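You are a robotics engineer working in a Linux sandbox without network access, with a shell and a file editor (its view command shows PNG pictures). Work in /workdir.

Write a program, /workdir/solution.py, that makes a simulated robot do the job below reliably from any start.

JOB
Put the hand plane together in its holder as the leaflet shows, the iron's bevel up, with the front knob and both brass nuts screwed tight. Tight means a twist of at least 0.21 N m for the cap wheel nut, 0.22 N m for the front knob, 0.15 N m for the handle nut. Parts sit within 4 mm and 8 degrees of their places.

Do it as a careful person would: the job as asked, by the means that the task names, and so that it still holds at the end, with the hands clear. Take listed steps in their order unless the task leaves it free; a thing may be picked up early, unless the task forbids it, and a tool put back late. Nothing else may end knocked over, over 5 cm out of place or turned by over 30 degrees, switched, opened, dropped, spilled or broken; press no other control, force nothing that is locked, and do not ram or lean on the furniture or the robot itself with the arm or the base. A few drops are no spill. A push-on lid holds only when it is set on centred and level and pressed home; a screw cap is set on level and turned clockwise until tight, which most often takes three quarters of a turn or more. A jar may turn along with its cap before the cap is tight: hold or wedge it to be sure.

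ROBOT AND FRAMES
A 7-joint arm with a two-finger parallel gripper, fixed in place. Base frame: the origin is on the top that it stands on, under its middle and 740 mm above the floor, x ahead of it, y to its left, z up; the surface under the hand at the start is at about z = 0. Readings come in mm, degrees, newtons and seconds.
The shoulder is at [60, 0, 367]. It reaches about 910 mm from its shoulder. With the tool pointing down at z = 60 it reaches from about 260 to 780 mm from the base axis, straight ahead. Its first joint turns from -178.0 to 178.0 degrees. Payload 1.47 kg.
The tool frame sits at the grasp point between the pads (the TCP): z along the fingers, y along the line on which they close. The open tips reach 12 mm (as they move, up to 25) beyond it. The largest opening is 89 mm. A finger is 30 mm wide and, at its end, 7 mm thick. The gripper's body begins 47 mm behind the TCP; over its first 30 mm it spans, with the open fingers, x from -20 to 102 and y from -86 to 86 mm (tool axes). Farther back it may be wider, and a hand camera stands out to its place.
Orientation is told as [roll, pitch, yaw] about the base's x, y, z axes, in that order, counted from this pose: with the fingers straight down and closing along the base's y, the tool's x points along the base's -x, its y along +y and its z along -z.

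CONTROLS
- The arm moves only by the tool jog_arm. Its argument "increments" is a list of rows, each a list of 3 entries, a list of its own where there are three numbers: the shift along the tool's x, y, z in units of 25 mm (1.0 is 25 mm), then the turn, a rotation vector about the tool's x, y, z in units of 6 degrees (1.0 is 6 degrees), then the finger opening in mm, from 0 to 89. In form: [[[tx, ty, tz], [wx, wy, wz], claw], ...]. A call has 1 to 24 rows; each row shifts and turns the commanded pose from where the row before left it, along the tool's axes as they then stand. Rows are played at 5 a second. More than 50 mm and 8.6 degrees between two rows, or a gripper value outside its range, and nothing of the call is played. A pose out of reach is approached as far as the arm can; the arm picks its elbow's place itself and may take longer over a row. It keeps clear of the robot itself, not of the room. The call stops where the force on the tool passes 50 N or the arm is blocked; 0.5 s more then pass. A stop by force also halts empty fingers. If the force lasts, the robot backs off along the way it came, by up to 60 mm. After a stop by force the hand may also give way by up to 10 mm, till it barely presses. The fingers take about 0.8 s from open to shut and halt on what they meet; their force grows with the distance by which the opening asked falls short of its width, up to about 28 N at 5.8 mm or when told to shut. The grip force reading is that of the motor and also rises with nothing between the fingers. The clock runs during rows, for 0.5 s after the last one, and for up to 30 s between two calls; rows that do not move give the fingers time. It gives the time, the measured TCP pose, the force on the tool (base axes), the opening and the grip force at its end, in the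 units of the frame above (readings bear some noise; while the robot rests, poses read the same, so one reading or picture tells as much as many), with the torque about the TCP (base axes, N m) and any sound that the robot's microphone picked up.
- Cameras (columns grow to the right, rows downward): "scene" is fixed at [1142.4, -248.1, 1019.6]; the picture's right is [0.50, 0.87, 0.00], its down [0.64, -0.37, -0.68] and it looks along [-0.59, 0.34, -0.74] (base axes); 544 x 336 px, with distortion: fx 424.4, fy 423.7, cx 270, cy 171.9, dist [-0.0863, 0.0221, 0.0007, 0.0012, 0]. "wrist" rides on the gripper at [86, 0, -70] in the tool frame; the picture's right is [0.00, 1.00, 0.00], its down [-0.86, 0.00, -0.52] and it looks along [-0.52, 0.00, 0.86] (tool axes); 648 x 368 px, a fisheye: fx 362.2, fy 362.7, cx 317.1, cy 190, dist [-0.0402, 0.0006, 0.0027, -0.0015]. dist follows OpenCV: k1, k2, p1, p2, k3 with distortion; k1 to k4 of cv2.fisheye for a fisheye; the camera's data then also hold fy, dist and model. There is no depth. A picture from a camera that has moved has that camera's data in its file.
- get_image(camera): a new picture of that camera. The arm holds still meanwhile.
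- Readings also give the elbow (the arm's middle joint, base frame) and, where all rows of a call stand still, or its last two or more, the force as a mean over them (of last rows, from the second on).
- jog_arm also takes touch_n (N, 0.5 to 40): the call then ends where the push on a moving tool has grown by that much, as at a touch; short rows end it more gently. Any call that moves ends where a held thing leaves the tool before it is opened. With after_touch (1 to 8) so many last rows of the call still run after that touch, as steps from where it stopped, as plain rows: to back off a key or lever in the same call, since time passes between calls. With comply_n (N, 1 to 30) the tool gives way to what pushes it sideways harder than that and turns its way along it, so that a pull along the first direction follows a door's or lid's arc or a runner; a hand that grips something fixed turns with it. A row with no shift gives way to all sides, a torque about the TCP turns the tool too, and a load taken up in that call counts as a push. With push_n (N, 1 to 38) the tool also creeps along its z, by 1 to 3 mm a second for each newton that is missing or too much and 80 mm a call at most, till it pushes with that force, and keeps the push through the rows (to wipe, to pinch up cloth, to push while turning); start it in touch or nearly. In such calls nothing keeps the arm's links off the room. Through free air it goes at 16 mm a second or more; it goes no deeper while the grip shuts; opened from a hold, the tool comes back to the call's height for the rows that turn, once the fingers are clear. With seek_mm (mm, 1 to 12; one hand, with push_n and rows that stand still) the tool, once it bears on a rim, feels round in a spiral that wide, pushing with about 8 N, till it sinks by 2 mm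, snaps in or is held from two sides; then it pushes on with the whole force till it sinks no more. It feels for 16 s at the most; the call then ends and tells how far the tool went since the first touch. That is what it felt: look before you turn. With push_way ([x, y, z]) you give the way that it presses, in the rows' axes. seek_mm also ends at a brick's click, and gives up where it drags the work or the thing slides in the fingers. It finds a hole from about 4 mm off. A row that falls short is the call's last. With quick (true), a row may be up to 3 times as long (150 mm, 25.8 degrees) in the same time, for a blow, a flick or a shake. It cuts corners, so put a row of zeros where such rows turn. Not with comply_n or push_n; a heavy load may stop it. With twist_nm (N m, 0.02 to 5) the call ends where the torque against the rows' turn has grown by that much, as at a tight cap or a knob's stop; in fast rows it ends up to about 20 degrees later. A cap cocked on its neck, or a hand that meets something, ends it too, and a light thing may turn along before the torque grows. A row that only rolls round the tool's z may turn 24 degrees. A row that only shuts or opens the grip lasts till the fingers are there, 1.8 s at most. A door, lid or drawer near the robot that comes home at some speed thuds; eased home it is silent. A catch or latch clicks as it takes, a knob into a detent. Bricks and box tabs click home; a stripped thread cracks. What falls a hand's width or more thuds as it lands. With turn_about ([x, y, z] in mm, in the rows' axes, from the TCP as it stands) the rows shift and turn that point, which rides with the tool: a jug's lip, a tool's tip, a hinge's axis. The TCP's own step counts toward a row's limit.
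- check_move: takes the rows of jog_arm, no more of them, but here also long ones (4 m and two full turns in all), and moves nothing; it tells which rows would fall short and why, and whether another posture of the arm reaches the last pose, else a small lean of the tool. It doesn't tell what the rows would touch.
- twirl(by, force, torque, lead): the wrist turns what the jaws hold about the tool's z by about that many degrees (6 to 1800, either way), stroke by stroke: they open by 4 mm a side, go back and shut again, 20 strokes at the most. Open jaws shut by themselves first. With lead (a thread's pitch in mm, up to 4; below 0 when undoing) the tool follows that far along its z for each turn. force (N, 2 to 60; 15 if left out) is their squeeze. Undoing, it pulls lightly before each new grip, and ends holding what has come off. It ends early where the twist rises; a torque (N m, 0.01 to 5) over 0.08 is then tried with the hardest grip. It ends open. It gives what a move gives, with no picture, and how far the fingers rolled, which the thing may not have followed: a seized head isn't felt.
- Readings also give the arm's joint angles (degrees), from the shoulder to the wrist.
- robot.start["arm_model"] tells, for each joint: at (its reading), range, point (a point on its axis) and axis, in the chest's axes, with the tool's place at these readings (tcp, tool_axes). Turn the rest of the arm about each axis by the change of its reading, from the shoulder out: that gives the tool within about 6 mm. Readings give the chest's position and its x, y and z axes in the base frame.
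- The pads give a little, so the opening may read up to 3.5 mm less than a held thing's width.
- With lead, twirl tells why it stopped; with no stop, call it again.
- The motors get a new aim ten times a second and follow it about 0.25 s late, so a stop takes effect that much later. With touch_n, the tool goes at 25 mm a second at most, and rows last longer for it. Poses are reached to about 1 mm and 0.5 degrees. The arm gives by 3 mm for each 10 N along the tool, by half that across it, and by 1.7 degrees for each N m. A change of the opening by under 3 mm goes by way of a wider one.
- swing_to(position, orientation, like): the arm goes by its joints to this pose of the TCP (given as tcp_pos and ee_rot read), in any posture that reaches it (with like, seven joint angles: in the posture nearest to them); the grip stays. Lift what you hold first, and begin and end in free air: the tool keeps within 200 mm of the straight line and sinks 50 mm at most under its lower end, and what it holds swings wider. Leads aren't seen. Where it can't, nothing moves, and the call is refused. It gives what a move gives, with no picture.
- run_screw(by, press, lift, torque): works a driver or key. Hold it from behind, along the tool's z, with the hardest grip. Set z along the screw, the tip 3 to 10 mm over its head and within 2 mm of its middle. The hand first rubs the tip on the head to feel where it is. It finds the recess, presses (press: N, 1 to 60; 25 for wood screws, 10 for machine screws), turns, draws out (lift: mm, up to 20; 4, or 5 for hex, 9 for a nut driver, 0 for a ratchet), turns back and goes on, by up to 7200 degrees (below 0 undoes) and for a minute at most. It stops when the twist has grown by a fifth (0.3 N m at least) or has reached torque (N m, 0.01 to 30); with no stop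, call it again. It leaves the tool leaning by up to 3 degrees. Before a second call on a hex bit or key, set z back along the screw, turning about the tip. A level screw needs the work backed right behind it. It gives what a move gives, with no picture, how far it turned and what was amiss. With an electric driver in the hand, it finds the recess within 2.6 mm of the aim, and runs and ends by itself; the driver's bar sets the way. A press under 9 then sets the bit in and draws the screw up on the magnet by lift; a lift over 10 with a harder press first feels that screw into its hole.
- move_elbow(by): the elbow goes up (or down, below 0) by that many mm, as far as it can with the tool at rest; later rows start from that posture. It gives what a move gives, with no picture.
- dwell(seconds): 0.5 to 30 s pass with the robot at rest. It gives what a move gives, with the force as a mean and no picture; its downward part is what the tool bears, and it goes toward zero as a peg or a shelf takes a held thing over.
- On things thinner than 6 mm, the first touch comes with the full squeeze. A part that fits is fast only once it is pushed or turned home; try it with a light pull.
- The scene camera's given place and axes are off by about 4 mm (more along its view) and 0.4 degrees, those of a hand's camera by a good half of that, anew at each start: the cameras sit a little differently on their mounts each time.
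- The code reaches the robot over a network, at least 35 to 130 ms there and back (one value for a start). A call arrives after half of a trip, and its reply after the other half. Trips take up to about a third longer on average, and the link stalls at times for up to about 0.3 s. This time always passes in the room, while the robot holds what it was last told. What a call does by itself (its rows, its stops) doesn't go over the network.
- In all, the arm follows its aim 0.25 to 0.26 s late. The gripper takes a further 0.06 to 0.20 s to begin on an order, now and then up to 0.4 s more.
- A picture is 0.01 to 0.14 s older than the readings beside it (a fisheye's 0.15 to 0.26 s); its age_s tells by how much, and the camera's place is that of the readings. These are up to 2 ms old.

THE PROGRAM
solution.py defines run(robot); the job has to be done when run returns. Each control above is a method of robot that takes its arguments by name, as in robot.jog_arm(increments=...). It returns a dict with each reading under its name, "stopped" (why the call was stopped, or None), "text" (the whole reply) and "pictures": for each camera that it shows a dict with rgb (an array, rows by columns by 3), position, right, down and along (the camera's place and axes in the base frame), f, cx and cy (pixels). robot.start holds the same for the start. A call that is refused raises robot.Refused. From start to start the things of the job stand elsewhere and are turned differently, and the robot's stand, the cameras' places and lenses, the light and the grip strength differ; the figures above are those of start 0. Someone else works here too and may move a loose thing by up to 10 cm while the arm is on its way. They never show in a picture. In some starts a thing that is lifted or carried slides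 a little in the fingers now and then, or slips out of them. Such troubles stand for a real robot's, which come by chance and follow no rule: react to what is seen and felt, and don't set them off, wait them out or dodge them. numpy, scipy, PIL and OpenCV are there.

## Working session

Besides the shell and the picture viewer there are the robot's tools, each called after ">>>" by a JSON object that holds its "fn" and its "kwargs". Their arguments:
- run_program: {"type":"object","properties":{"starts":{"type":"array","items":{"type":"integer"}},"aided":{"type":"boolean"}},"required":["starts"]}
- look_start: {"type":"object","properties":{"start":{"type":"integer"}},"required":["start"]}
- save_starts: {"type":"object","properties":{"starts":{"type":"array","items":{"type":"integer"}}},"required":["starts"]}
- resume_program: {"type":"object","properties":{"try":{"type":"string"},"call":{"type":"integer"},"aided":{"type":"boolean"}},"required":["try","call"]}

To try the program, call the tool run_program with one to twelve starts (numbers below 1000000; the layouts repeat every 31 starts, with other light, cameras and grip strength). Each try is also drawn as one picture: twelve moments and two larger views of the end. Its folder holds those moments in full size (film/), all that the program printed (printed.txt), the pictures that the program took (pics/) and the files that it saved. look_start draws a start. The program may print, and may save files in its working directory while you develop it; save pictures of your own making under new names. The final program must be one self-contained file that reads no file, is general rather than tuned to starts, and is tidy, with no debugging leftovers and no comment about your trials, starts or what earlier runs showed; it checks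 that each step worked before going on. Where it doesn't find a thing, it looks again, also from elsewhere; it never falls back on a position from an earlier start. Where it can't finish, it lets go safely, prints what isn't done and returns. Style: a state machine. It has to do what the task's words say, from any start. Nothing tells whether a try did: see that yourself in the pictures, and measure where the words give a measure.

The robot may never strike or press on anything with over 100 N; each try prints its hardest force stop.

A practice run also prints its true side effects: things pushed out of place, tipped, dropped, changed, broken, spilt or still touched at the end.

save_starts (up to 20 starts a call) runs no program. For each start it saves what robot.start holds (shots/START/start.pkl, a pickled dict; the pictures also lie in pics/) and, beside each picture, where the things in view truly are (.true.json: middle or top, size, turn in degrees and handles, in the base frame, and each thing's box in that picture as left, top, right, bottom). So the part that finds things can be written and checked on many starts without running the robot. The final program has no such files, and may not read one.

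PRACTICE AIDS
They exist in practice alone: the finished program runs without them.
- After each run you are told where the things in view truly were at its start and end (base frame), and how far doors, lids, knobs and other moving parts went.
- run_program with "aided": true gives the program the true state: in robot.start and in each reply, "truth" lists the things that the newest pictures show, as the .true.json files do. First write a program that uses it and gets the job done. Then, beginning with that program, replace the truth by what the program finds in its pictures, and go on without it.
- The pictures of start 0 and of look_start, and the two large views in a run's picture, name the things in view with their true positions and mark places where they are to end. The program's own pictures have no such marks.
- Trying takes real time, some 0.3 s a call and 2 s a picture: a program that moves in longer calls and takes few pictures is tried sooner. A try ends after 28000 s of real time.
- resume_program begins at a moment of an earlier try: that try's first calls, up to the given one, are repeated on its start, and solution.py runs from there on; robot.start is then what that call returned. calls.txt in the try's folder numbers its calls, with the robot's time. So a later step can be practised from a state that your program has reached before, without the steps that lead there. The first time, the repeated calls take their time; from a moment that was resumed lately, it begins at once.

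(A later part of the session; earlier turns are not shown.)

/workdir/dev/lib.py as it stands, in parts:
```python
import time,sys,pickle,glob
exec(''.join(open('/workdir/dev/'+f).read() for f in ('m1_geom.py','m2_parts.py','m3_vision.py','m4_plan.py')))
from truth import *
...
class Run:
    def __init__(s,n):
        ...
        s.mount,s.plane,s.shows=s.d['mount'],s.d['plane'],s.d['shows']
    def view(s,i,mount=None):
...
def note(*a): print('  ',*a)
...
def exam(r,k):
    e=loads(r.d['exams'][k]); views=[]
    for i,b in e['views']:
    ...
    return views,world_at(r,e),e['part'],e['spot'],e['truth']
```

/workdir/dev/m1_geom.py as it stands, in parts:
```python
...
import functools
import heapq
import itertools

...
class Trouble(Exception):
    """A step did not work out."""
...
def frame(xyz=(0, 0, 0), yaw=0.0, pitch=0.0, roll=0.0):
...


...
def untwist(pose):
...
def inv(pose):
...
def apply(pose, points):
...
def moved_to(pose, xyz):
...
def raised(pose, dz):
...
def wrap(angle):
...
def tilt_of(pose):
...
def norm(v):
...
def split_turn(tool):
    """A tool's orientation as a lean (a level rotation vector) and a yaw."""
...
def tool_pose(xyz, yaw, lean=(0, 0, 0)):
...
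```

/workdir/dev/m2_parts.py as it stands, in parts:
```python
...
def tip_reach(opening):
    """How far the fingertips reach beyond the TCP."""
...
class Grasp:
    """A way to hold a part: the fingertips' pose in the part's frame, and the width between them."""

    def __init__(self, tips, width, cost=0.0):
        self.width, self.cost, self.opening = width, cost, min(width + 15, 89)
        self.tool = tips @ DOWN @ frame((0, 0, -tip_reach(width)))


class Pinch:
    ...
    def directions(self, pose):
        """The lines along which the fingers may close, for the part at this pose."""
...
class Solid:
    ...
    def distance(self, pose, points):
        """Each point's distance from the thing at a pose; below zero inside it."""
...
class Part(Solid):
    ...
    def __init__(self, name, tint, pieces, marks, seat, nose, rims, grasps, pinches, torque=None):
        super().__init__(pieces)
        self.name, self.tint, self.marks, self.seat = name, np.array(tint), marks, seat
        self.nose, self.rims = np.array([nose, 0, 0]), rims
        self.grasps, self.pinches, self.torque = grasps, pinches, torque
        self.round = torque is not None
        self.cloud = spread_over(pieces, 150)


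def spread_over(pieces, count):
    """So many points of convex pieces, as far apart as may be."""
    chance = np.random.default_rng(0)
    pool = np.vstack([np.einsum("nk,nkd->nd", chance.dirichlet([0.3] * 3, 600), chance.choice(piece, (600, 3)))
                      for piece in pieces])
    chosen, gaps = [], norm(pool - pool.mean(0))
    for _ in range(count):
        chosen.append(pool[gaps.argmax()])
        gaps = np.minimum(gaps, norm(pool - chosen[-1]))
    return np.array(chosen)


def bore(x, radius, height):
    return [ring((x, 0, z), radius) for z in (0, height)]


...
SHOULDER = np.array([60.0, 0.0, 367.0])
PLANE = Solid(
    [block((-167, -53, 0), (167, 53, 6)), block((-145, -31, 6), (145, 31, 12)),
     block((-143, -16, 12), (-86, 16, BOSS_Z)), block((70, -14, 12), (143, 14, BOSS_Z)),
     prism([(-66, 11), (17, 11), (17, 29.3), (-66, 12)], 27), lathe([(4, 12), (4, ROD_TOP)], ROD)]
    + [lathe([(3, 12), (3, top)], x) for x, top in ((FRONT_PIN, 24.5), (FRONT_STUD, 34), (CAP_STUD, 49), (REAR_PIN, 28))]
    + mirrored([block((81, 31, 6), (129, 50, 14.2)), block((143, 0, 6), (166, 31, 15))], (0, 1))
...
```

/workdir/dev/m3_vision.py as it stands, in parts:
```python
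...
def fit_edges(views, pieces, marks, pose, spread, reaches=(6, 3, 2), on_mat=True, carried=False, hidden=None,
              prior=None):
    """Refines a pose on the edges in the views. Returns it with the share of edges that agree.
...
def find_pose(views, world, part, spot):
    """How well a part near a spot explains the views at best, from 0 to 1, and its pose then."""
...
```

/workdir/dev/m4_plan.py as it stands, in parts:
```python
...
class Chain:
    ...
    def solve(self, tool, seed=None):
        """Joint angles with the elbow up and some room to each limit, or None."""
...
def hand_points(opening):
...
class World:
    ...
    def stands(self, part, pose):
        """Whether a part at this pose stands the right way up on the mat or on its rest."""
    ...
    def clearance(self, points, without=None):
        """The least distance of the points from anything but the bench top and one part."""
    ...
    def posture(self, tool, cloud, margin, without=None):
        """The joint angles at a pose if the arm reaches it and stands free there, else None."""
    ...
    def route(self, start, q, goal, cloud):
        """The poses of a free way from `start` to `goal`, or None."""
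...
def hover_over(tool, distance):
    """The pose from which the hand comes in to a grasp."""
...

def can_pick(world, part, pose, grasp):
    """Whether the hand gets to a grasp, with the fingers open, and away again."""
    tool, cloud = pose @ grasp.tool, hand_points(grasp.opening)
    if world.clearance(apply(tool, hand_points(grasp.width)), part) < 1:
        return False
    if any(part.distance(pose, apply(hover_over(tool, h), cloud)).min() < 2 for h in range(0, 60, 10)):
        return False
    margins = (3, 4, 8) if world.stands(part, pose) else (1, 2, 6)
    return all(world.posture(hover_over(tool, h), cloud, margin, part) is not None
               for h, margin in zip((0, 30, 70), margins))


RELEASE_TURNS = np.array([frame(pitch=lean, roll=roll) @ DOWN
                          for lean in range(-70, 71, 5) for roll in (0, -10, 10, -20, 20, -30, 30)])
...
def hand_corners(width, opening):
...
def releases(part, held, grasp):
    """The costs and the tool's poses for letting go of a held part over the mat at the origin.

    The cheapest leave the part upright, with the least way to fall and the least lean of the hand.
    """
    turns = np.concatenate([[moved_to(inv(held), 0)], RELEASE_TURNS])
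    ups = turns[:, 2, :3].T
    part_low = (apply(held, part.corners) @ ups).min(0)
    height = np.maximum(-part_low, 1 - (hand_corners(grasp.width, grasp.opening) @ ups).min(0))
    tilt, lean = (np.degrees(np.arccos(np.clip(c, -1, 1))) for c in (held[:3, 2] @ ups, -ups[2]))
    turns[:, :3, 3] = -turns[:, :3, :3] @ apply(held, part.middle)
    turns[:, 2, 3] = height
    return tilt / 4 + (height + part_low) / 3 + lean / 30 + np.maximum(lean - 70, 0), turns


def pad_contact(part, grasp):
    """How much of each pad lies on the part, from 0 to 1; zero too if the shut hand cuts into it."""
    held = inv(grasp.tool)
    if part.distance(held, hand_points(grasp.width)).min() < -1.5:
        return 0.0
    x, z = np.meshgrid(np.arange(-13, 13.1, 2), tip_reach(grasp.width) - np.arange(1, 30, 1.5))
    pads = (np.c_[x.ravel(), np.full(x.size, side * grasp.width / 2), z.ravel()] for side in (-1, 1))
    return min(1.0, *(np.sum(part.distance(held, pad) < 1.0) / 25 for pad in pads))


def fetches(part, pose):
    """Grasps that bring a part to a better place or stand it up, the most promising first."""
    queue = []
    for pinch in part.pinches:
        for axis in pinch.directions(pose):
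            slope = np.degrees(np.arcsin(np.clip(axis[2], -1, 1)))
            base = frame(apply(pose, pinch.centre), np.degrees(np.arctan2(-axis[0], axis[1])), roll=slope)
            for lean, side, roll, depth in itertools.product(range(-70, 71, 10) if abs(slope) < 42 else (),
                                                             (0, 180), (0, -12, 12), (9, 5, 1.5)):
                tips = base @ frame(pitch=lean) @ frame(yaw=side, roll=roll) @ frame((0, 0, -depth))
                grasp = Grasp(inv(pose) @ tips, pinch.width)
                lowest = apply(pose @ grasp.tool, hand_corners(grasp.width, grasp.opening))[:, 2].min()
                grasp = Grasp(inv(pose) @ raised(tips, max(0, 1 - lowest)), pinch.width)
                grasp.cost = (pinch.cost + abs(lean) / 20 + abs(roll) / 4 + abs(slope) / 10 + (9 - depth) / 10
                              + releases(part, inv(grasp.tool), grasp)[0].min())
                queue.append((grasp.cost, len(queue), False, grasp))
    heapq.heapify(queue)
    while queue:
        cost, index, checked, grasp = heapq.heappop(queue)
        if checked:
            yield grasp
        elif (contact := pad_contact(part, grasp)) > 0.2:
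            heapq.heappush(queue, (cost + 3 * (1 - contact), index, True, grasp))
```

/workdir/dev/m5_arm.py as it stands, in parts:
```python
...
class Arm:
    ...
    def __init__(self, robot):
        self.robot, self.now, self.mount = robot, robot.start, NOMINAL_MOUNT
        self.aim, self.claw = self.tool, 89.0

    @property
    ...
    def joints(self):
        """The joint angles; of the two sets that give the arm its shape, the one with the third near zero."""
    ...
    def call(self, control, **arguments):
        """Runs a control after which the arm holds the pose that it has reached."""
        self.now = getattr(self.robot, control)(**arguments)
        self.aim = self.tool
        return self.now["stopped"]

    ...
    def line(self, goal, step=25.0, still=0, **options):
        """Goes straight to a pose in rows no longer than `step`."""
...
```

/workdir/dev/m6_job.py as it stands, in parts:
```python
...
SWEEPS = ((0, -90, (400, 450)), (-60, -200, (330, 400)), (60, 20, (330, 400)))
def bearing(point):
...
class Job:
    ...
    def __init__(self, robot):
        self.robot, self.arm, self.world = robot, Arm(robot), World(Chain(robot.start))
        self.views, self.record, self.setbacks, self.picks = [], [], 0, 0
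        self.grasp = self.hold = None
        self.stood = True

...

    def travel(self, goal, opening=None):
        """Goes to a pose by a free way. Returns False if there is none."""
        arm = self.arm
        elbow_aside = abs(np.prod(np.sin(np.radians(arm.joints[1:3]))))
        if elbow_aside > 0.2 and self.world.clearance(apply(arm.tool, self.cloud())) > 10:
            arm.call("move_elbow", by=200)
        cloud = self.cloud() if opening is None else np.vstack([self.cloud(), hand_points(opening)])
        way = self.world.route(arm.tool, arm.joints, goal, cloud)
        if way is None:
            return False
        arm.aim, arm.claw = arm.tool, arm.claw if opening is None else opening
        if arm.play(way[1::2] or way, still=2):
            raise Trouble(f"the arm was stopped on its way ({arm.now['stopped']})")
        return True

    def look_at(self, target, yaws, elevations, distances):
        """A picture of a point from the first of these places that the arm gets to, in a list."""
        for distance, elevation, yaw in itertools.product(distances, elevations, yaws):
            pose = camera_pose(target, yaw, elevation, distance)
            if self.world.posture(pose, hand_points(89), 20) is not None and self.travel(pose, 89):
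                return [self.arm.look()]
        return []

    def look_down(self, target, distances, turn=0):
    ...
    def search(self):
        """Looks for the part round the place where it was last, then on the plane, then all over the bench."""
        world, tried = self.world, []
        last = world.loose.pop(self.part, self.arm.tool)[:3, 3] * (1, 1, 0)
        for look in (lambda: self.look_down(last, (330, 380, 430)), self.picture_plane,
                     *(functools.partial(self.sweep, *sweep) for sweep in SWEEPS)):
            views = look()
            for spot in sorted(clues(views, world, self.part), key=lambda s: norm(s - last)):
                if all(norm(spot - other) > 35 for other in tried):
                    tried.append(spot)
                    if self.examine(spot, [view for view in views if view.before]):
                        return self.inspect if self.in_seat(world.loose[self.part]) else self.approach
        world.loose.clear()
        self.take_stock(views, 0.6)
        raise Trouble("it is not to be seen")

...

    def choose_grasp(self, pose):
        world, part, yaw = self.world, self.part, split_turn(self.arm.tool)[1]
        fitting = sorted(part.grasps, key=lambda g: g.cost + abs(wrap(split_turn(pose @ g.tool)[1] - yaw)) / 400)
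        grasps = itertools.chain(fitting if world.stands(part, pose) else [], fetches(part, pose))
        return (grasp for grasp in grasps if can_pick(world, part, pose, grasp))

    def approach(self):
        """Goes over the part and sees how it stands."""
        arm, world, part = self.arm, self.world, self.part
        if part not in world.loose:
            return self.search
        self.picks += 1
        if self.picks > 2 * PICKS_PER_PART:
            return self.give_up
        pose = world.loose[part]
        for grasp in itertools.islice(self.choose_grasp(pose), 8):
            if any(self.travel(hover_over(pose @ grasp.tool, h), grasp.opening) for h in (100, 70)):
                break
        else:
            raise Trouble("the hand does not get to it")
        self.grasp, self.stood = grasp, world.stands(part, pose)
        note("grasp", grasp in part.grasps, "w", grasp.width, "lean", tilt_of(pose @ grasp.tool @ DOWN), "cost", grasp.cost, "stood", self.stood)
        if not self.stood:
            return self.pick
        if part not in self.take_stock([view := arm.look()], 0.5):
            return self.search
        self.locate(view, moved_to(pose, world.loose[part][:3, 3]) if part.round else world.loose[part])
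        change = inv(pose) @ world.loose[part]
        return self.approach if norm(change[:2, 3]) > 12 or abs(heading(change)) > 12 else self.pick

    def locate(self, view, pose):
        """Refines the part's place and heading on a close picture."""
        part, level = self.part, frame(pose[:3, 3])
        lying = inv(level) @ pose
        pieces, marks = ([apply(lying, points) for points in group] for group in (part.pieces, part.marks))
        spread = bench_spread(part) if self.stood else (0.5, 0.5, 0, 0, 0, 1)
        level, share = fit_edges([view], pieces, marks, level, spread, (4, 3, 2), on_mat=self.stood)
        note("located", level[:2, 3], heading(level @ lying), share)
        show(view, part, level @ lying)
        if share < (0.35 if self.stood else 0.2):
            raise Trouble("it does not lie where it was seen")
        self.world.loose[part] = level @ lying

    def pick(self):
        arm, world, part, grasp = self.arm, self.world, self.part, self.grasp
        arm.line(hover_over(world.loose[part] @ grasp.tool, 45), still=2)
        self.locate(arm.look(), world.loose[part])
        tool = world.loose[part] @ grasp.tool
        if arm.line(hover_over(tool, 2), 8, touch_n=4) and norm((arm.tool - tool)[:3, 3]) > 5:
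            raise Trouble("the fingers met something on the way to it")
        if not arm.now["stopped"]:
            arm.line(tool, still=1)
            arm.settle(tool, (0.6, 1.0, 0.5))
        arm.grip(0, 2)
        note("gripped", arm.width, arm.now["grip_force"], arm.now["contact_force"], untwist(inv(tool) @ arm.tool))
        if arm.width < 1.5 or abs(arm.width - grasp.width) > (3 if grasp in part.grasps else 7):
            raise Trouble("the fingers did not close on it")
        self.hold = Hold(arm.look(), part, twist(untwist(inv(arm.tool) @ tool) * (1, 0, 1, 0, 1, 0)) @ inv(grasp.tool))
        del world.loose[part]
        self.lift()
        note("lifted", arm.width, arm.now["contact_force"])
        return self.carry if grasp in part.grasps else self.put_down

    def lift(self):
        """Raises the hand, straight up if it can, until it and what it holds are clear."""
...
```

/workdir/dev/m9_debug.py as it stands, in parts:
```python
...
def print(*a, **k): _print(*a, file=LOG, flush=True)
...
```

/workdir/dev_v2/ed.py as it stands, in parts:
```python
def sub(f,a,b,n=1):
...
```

View /workdir/pics/o1.png

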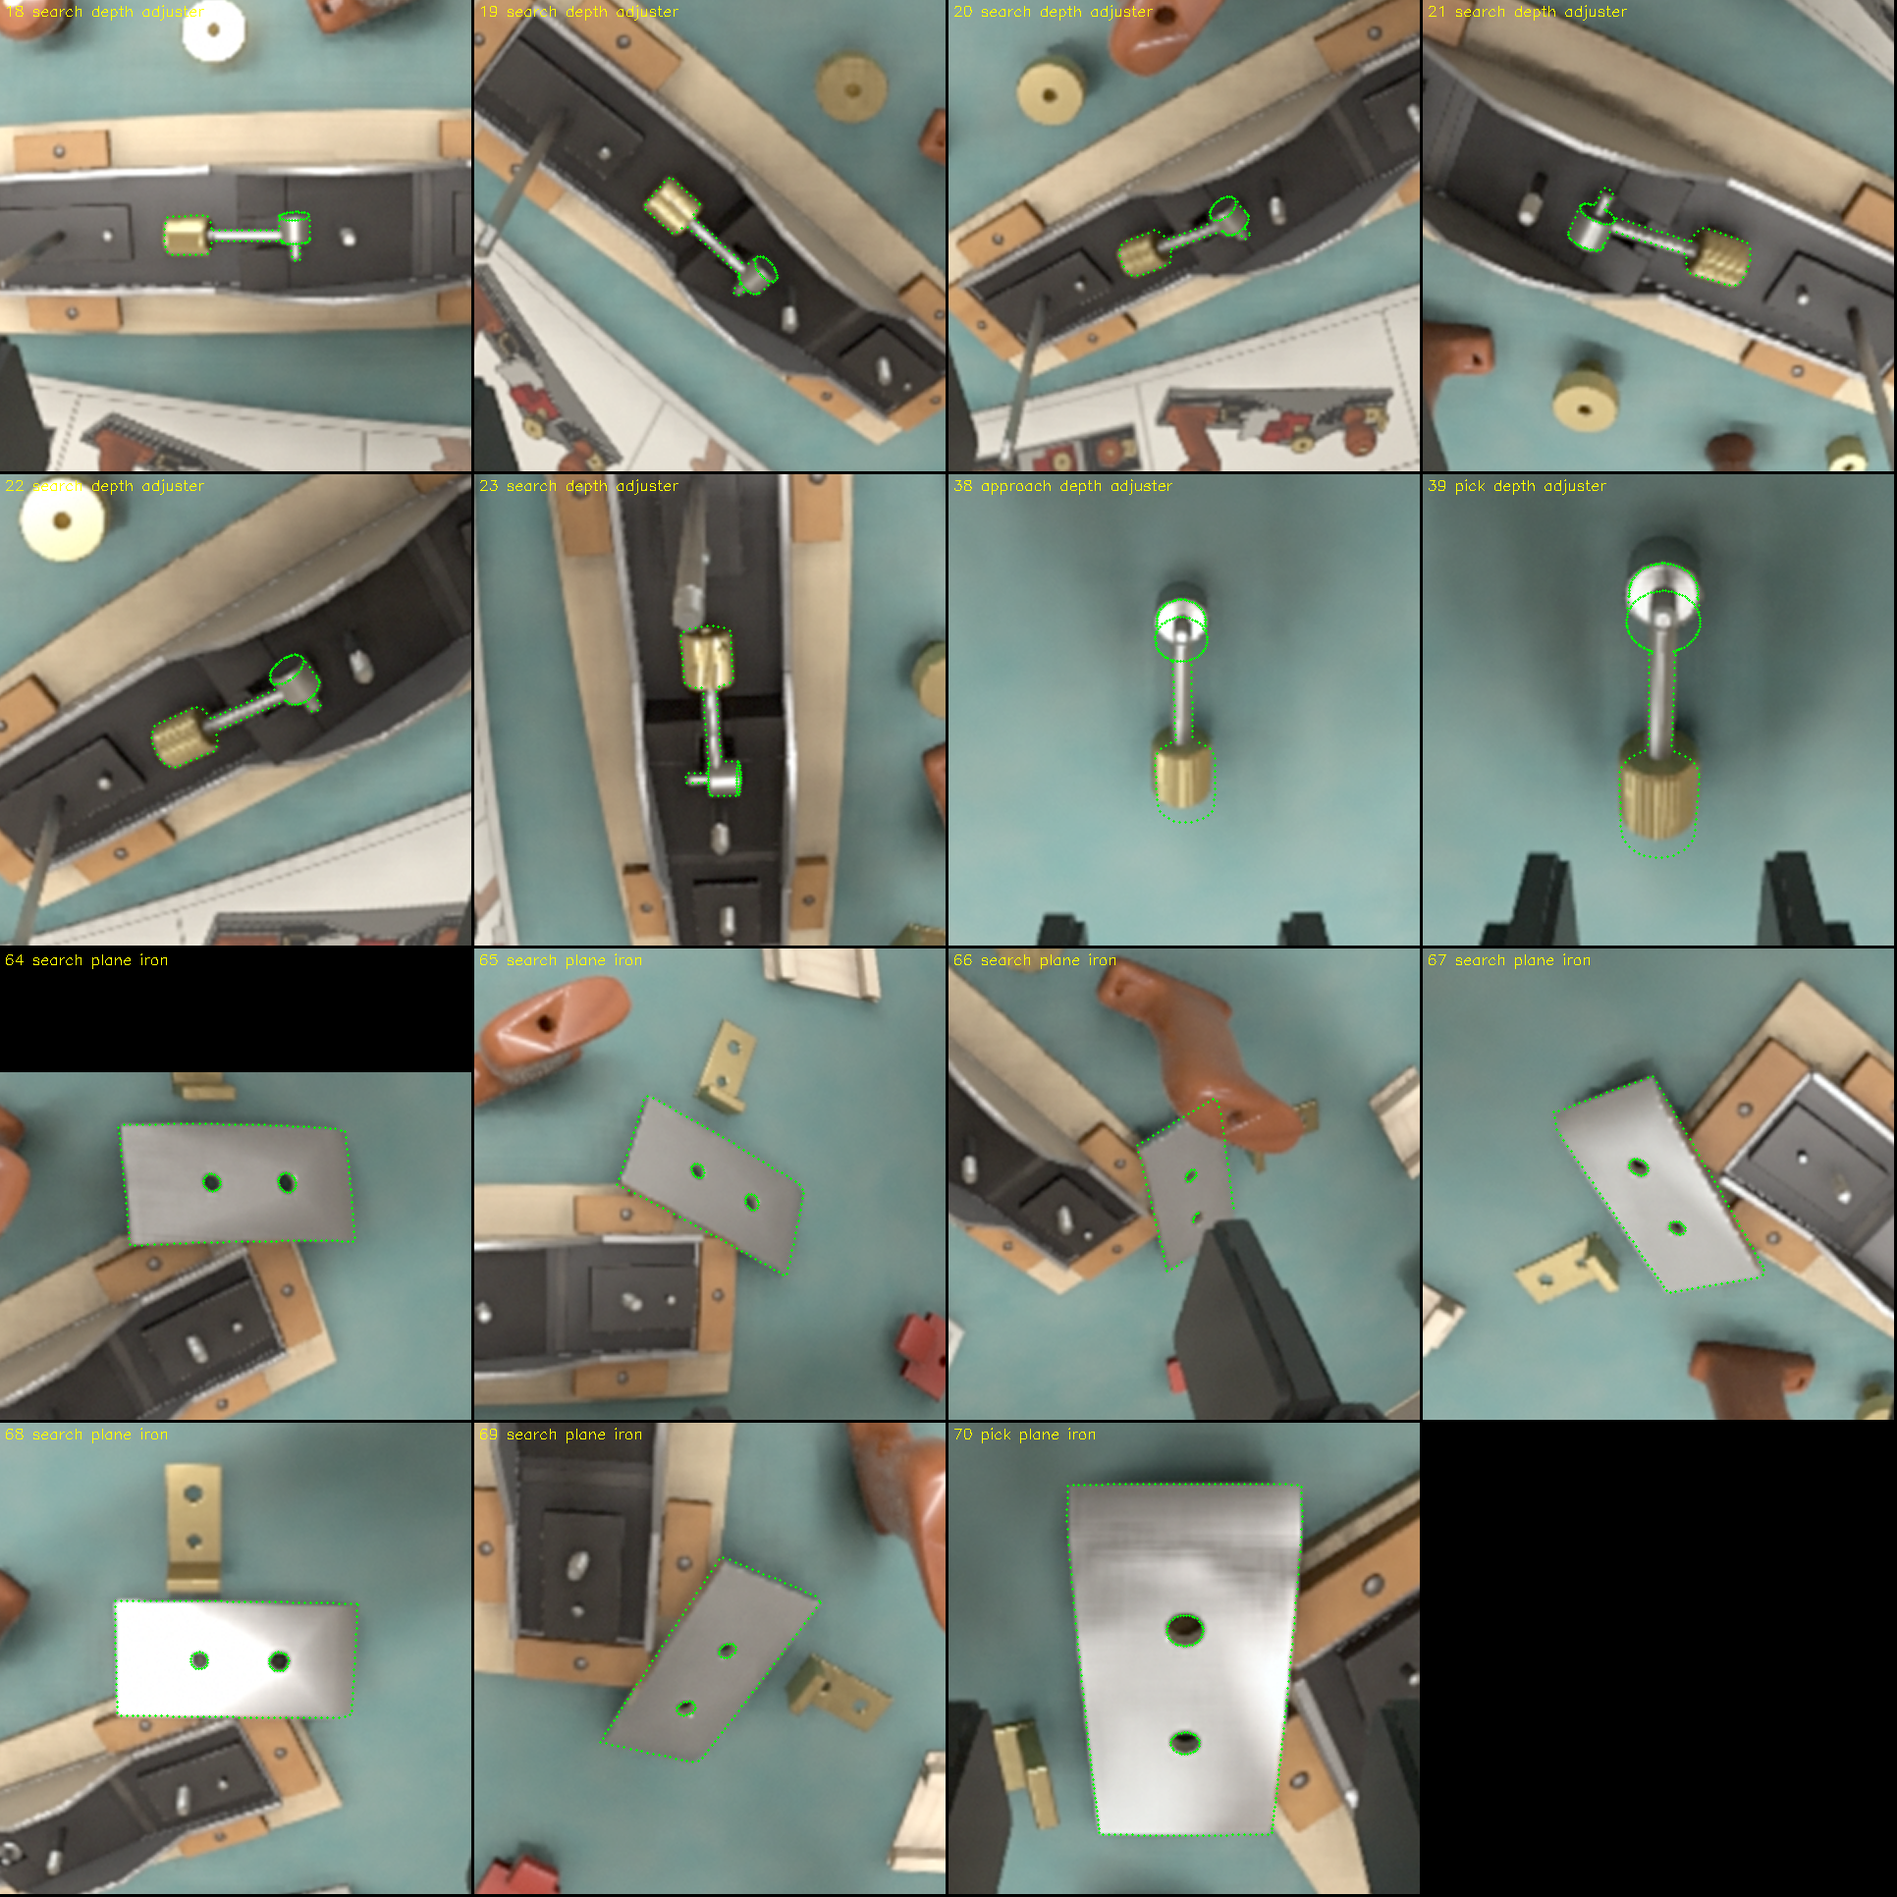

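```bash
cd /workdir/dev; python3 - <<'E'
from ed import *
between('m2_parts.py','def spread_over(','def bore(','''def skin_of(pieces, count=4000):
    """Points strewn evenly over convex pieces."""
    chance = np.random.default_rng(0)
    faces = np.vstack([piece[ConvexHull(piece).simplices] for piece in pieces])
    areas = norm(np.cross(faces[:, 1] - faces[:, 0], faces[:, 2] - faces[:, 0]))
    return np.einsum("nk,nkd->nd", chance.dirichlet([1] * 3, count), chance.choice(faces, count, p=areas / areas.sum()))


def thin_out(points, count):
    """So many of the points, as far apart as may be."""
    chosen, gaps = [], norm(points - points.mean(0))
    for _ in range(count):
        chosen.append(points[gaps.argmax()])
        gaps = np.minimum(gaps, norm(points - chosen[-1]))
    return np.array(chosen)


''')
sub('m2_parts.py','''        self.cloud = spread_over(pieces, 150)''','''        self.skin = skin_of(pieces)
        self.cloud = thin_out(self.skin, 150)''')
sub('m2_parts.py','''    def __init__(self, tips, width, cost=0.0):
        self.width, self.cost, self.opening = width, cost, min(width + 15, 89)''','''    def __init__(self, tips, width, cost=0.0, play=15):
        self.width, self.cost, self.opening = width, cost, min(width + play, 89)''')
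between('m4_plan.py','def can_pick(','RELEASE_TURNS','''def can_pick(world, part, pose, grasp, margin=3):
    """Whether the hand gets to a grasp, with the fingers open, and away again."""
    tool, cloud = pose @ grasp.tool, hand_points(grasp.opening)
    return (world.clearance(apply(tool, hand_points(grasp.width)), part) > margin - 1
            and all(world.posture(hover_over(tool, h), cloud, margin + h / 15, part) is not None for h in (0, 15, 35, 70))
            and all(part.distance(pose, apply(hover_over(tool, h), cloud)).min() > 2 for h in range(0, 60, 10)))


''')
sub('m4_plan.py','return tilt / 4 + (height','return tilt / 4 + np.clip(tilt - 5, 0, 8) / 2 + (height')
between('m4_plan.py','def pad_contact(',None,'''def pad_contact(part, grasp):
    """How surely the pads meet the part face to face, from 0 to 1."""
    points = apply(inv(grasp.tool), part.skin)
    depth = tip_reach(grasp.width) - points[:, 2]
    inset = np.min([depth, 34 - depth, 15 - np.abs(points[:, 0])], 0)
    between = (np.abs(points[:, 0]) < 15) & (depth > 0) & (depth < 48)
    faces = []
    for side in (-1, 1):
        out = np.where(between, side * points[:, 1], -np.inf)
        if abs(out.max() - grasp.width / 2) > 2:
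            return 0.0
        faces.append(np.flatnonzero(out > out.max() - 0.6))
        faces[-1] = faces[-1][np.argsort(-inset[faces[-1]])[:40]]
    askew = norm(points[faces[0], None, ::2] - points[faces[1], ::2]).min()
    return min(1.0, *(inset[face[0]] / 6 for face in faces)) * (askew < 2 + 0.33 * grasp.width)


def fetches(part, pose):
    """Grasps that bring a part to a better place or stand it up, the most promising first."""
    found = []
    for pinch in part.pinches:
        for axis in pinch.directions(pose):
            slope = np.degrees(np.arcsin(np.clip(axis[2], -1, 1)))
            base = frame(apply(pose, pinch.centre), np.degrees(np.arctan2(-axis[0], axis[1])), roll=slope)
            for lean, side, roll, (depth, play) in itertools.product(
                    range(-70, 71, 10) if abs(slope) < 50 else (), (0, 180), (0, -9, 9, -18, 18),
                    ((9, 15), (5, 15), (7, 8), (3, 8))):
                tips = base @ frame(pitch=lean) @ frame(yaw=side, roll=roll) @ frame((0, 0, -depth))
                grasp = Grasp(tips, pinch.width, play=play)
                lowest = apply(grasp.tool, hand_corners(grasp.width, grasp.opening))[:, 2].min()
                grasp.tool = inv(pose) @ raised(grasp.tool, max(0, 1 - lowest))
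                if (contact := pad_contact(part, grasp)) > 0.4:
                    grasp.cost = (pinch.cost + abs(lean) / 20 + abs(roll) / 4 + abs(slope) / 10 + (15 - play) / 5
                                  + 4 * (1 - contact) + releases(part, inv(grasp.tool), grasp)[0].min())
                    found.append(grasp)
    return sorted(found, key=lambda grasp: grasp.cost)
''')
sub('m1_geom.py','import heapq\n','')
sub('m5_arm.py','''        self.aim, self.claw = self.tool, 89.0
''','''        self.aim, self.claw, self.control = self.tool, 89.0, None
''')
sub('m5_arm.py','''        self.aim = self.tool
        return self.now["stopped"]''','''        self.aim, self.control = self.tool, control
        return self.now["stopped"]''')
between('m6_job.py','    def travel(','    def look_at(','''    def unwind(self):
        """Takes the arm back to its usual posture, high over the bench."""
        arm, way = self.arm, bearing(apply(self.world.holder, (0, -150, 0)))
        high = tool_pose(apply(frame((SHOULDER[0], 0, 0), way), (400, 0, 400)), way + 90)
        arm.aim = arm.tool
        if arm.line(raised(arm.tool, max(300 - arm.tool[2, 3], 0))) or arm.line(moved_to(arm.tool, high[:3, 3]), still=2):
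            raise Trouble(f"the arm was stopped on its way ({arm.now['stopped']})")
        arm.call("swing_to", position=high[:3, 3].tolist(), orientation=[0.0, 0.0, float(wrap(way + 90))],
                 like=self.world.chain.solve(high).tolist())
        note("unwound", arm.now["joint angles"], arm.now["stopped"])

    def travel(self, goal, opening=None):
        """Goes to a pose by a free way. Returns False if there is none."""
        arm, world = self.arm, self.world
        if arm.control in (None, "jog_arm") and world.clearance(apply(arm.tool, self.cloud())) > 10:
            if abs(arm.joints[4]) > 100 and world.holder is not None:
                self.unwind()
            elif abs(np.prod(np.sin(np.radians(arm.joints[1:3])))) > 0.2:
                arm.call("move_elbow", by=200)
        cloud = self.cloud() if opening is None else np.vstack([self.cloud(), hand_points(opening)])
        way = world.route(arm.tool, arm.joints, goal, cloud)
        if way is None:
            return False
        arm.aim, arm.claw = arm.tool, arm.claw if opening is None else opening
        if arm.play(way[1::2] or way, still=2):
            raise Trouble(f"the arm was stopped on its way ({arm.now['stopped']})")
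        if norm(untwist(inv(goal) @ arm.tool)) > 8:
            raise Trouble("the arm did not get where it was sent")
        return True

''')
between('m6_job.py','    def choose_grasp(','    def approach(','''    def choose_grasp(self, pose):
        """The grasps that the hand gets to, the best first. Fetches like those that failed are left out."""
        world, part, yaw = self.world, self.part, split_turn(self.arm.tool)[1]
        if world.stands(part, pose):
            fitting = sorted(part.grasps, key=lambda g: g.cost + abs(wrap(split_turn(pose @ g.tool)[1] - yaw)) / 400)
            yield from (grasp for grasp in fitting if can_pick(world, part, pose, grasp))
        others = [grasp for grasp in fetches(part, pose)
                  if all(norm(untwist(inv(tool) @ pose @ grasp.tool)) > 18 for tool in self.failed)]
        for margin in (3, 1):
            yield from (grasp for grasp in others if can_pick(world, part, pose, grasp, margin))

''')
sub('m6_job.py','''        self.views, self.record, self.setbacks, self.picks = [], [], 0, 0''','''        self.views, self.record, self.failed, self.setbacks, self.picks = [], [], [], 0, 0''')
sub('m6_job.py','''        tool = world.loose[part] @ grasp.tool
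        if arm.line''','''        tool = world.loose[part] @ grasp.tool
        self.failed.append(tool)
        if arm.line''')
sub('m6_job.py','''        del world.loose[part]
        self.lift()
''','''        del world.loose[part]
        self.lift()
        self.failed.clear()
''')
sub('m6_job.py','''        level, share = fit_edges([view], pieces, marks, level, spread, (4, 3, 2), on_mat=self.stood)
''','''        away = (level - view.pose)[:3, 3] * (1, 1, 0) if tilt_of(view.pose) < 170 else -view.pose[:3, 1] * (1, 1, 0)
        starts = [frame(away / norm(away) * shift) @ level for shift in ((0, -3, 3, -6, 6) if self.stood else (0,))]
        fits = [fit_edges([view], pieces, marks, start, spread, (3, 2, 2), on_mat=self.stood) for start in starts]
        level, share = max(fits, key=lambda fit: fit[1])
''')
sub('m6_job.py','''        away = (level - view.pose)[:3, 3] * (1, 1, 0) if tilt_of(view.pose) < 170 else -view.pose[:3, 1] * (1, 1, 0)
''','''        away = np.cross(view.pose[:3, 0], Z)
''')
sub('m6_job.py','''        self.lift()
        if self.hold:
            return self.put_down''','''        self.lift()
        if self.setbacks % 3 == 0 and self.record:
            self.unwind()
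        if self.hold:
            return self.put_down''')
between('m6_job.py','        for look in (lambda','            views = look()','''        near_plane = PLANE.distance(world.plane, last[None])[0] < 60
        looks = [lambda: self.look_down(last, (330, 380, 430)), self.picture_plane][::-1 if near_plane else 1]
        for look in looks + [functools.partial(self.sweep, *sweep) for sweep in SWEEPS]:
''')
E
python3 t_plan.py | cut -c1-200 | grep -v '^[0-9]* [0-9.]*s $' | awk 'NR%2==1 || /None/'; cat > t12.py <<'E'
from lib import *
r=Run('23.18')
for k in (3,4,5):
    views,w,p,spot,t=exam(r,k); t0=time.time(); note=lambda *a:0
    sc,pose=find_pose(views,w,p,spot); t1=time.time(); F=fetches(p,pose); t2=time.time()
    ok=[(m,g) for m in (3,1) for g in F if can_pick(w,p,pose,g,m)]
    print(p.name,sc,len(F),len(ok),'%.1f %.1f %.1f'%(t1-t0,t2-t1,time.time()-t2))
    for m,g in ok[:3]: print('   ',m,g.opening,round(g.cost,1),pad_contact(p,g),apply(g.tool,(0,0,23)).round(1),split_turn(g.tool))
E
python3 t12.py | grep -v hypo
```

```text
0 1.5s  lever: w22 lean10 cost0.8 c1.0 -> tilt0 drop0.0 lean10; plane handle*
3 2.0s plane iron*; le nut: w20 lean10 cost0.8 c1.0 -> tilt0 drop-0.0 lean10
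5 2.2s e iron: w51 lean0 cost1.9 c1.0 -> tilt0 drop3.6 lean0; le nut: w20 lean10 cost0.8 c1.0 -> tilt0 drop0.0 lean10
7 2.2s e iron: w51 lean20 cost4.1 c1.0 -> tilt5 drop0.0 lean15; handle: w24 lean20 cost1.7 c1.0 -> tilt0 drop0.0 lean20
9 1.7s t knob: w38 lean10 cost0.8 c1.0 -> tilt0 drop0.0 lean10
11 2.5s e iron: w51 lean10 cost2.6 c1.0 -> tilt5 drop-0.0 lean5;  lever: w22 lean10 cost0.8 c1.0 -> tilt0 drop-0.0 lean10; handle: w24 lean10 cost0.8 c1.0 -> tilt0 drop-0.0 lean10
13 2.6s juster: w18 lean10 cost0.8 c1.0 -> tilt0 drop0.0 lean10; e iron: w51 lean20 cost4.1 c1.0 -> tilt5 drop0.0 lean15
15 2.2s handle: w57 lean30 cost4.9 c0.9 -> tilt0 drop0.0 lean30
17 2.0s  lever: w22 lean20 cost1.7 c1.0 -> tilt0 drop-0.0 lean20; le nut: w20 lean10 cost0.8 c1.0 -> tilt0 drop0.0 lean10
20 2.0s  lever: w5 lean0 cost1.0 c1.0 -> tilt0 drop0.0 lean0; handle: w24 lean0 cost0.5 c1.0 -> tilt0 drop0.0 lean0
22 1.6s e iron: w51 lean10 cost3.2 c1.0 -> tilt5 drop0.0 lean5
25 1.6s plane iron*; mouth lever*; le nut: w20 lean10 cost0.8 c1.0 -> tilt0 drop0.0 lean10
27 2.0s plane iron*; er cap: w44 lean0 cost0.0 c1.0 -> tilt0 drop0.0 lean0; handle: w57 lean40 cost5.3 c1.0 -> tilt0 drop-0.0 lean40
29 1.7s e iron: w51 lean20 cost3.7 c1.0 -> tilt5 drop1.0 lean15
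plane iron 0.8956818861089604 58 0 2.5 0.4 0.5
plane iron 0.8875186311411329 114 0 2.3 0.4 1.0
plane iron 0.8887274475886926 148 0 2.6 0.4 1.3
```

```bash
cd /workdir; ls dev; wc -l dev/m*.py
```

```text
ba.py
base0.py
build.py
cal005.pkl
cam.py
dig.sh
e1.py
e2.py
e3.py
e4.py
ed.py
fit1.py
fit2.py
fit3.py
fit4.py
lib.py
m1_geom.py
m2_parts.py
m3_vision.py
m4_plan.py
m5_arm.py
m6_job.py
m9_debug.py
rep.sh
sh.py
shape.py
t10.py
t11.py
t12.py
t2.py
t3.py
t5.py
t6.py
t7.py
t8.py
t9.py
t_plan.py
truth.py
x1.py
x2.py
  119 dev/m1_geom.py
  223 dev/m2_parts.py
  520 dev/m3_vision.py
  276 dev/m4_plan.py
   86 dev/m5_arm.py
  486 dev/m6_job.py
  137 dev/m9_debug.py
 1847 total
```

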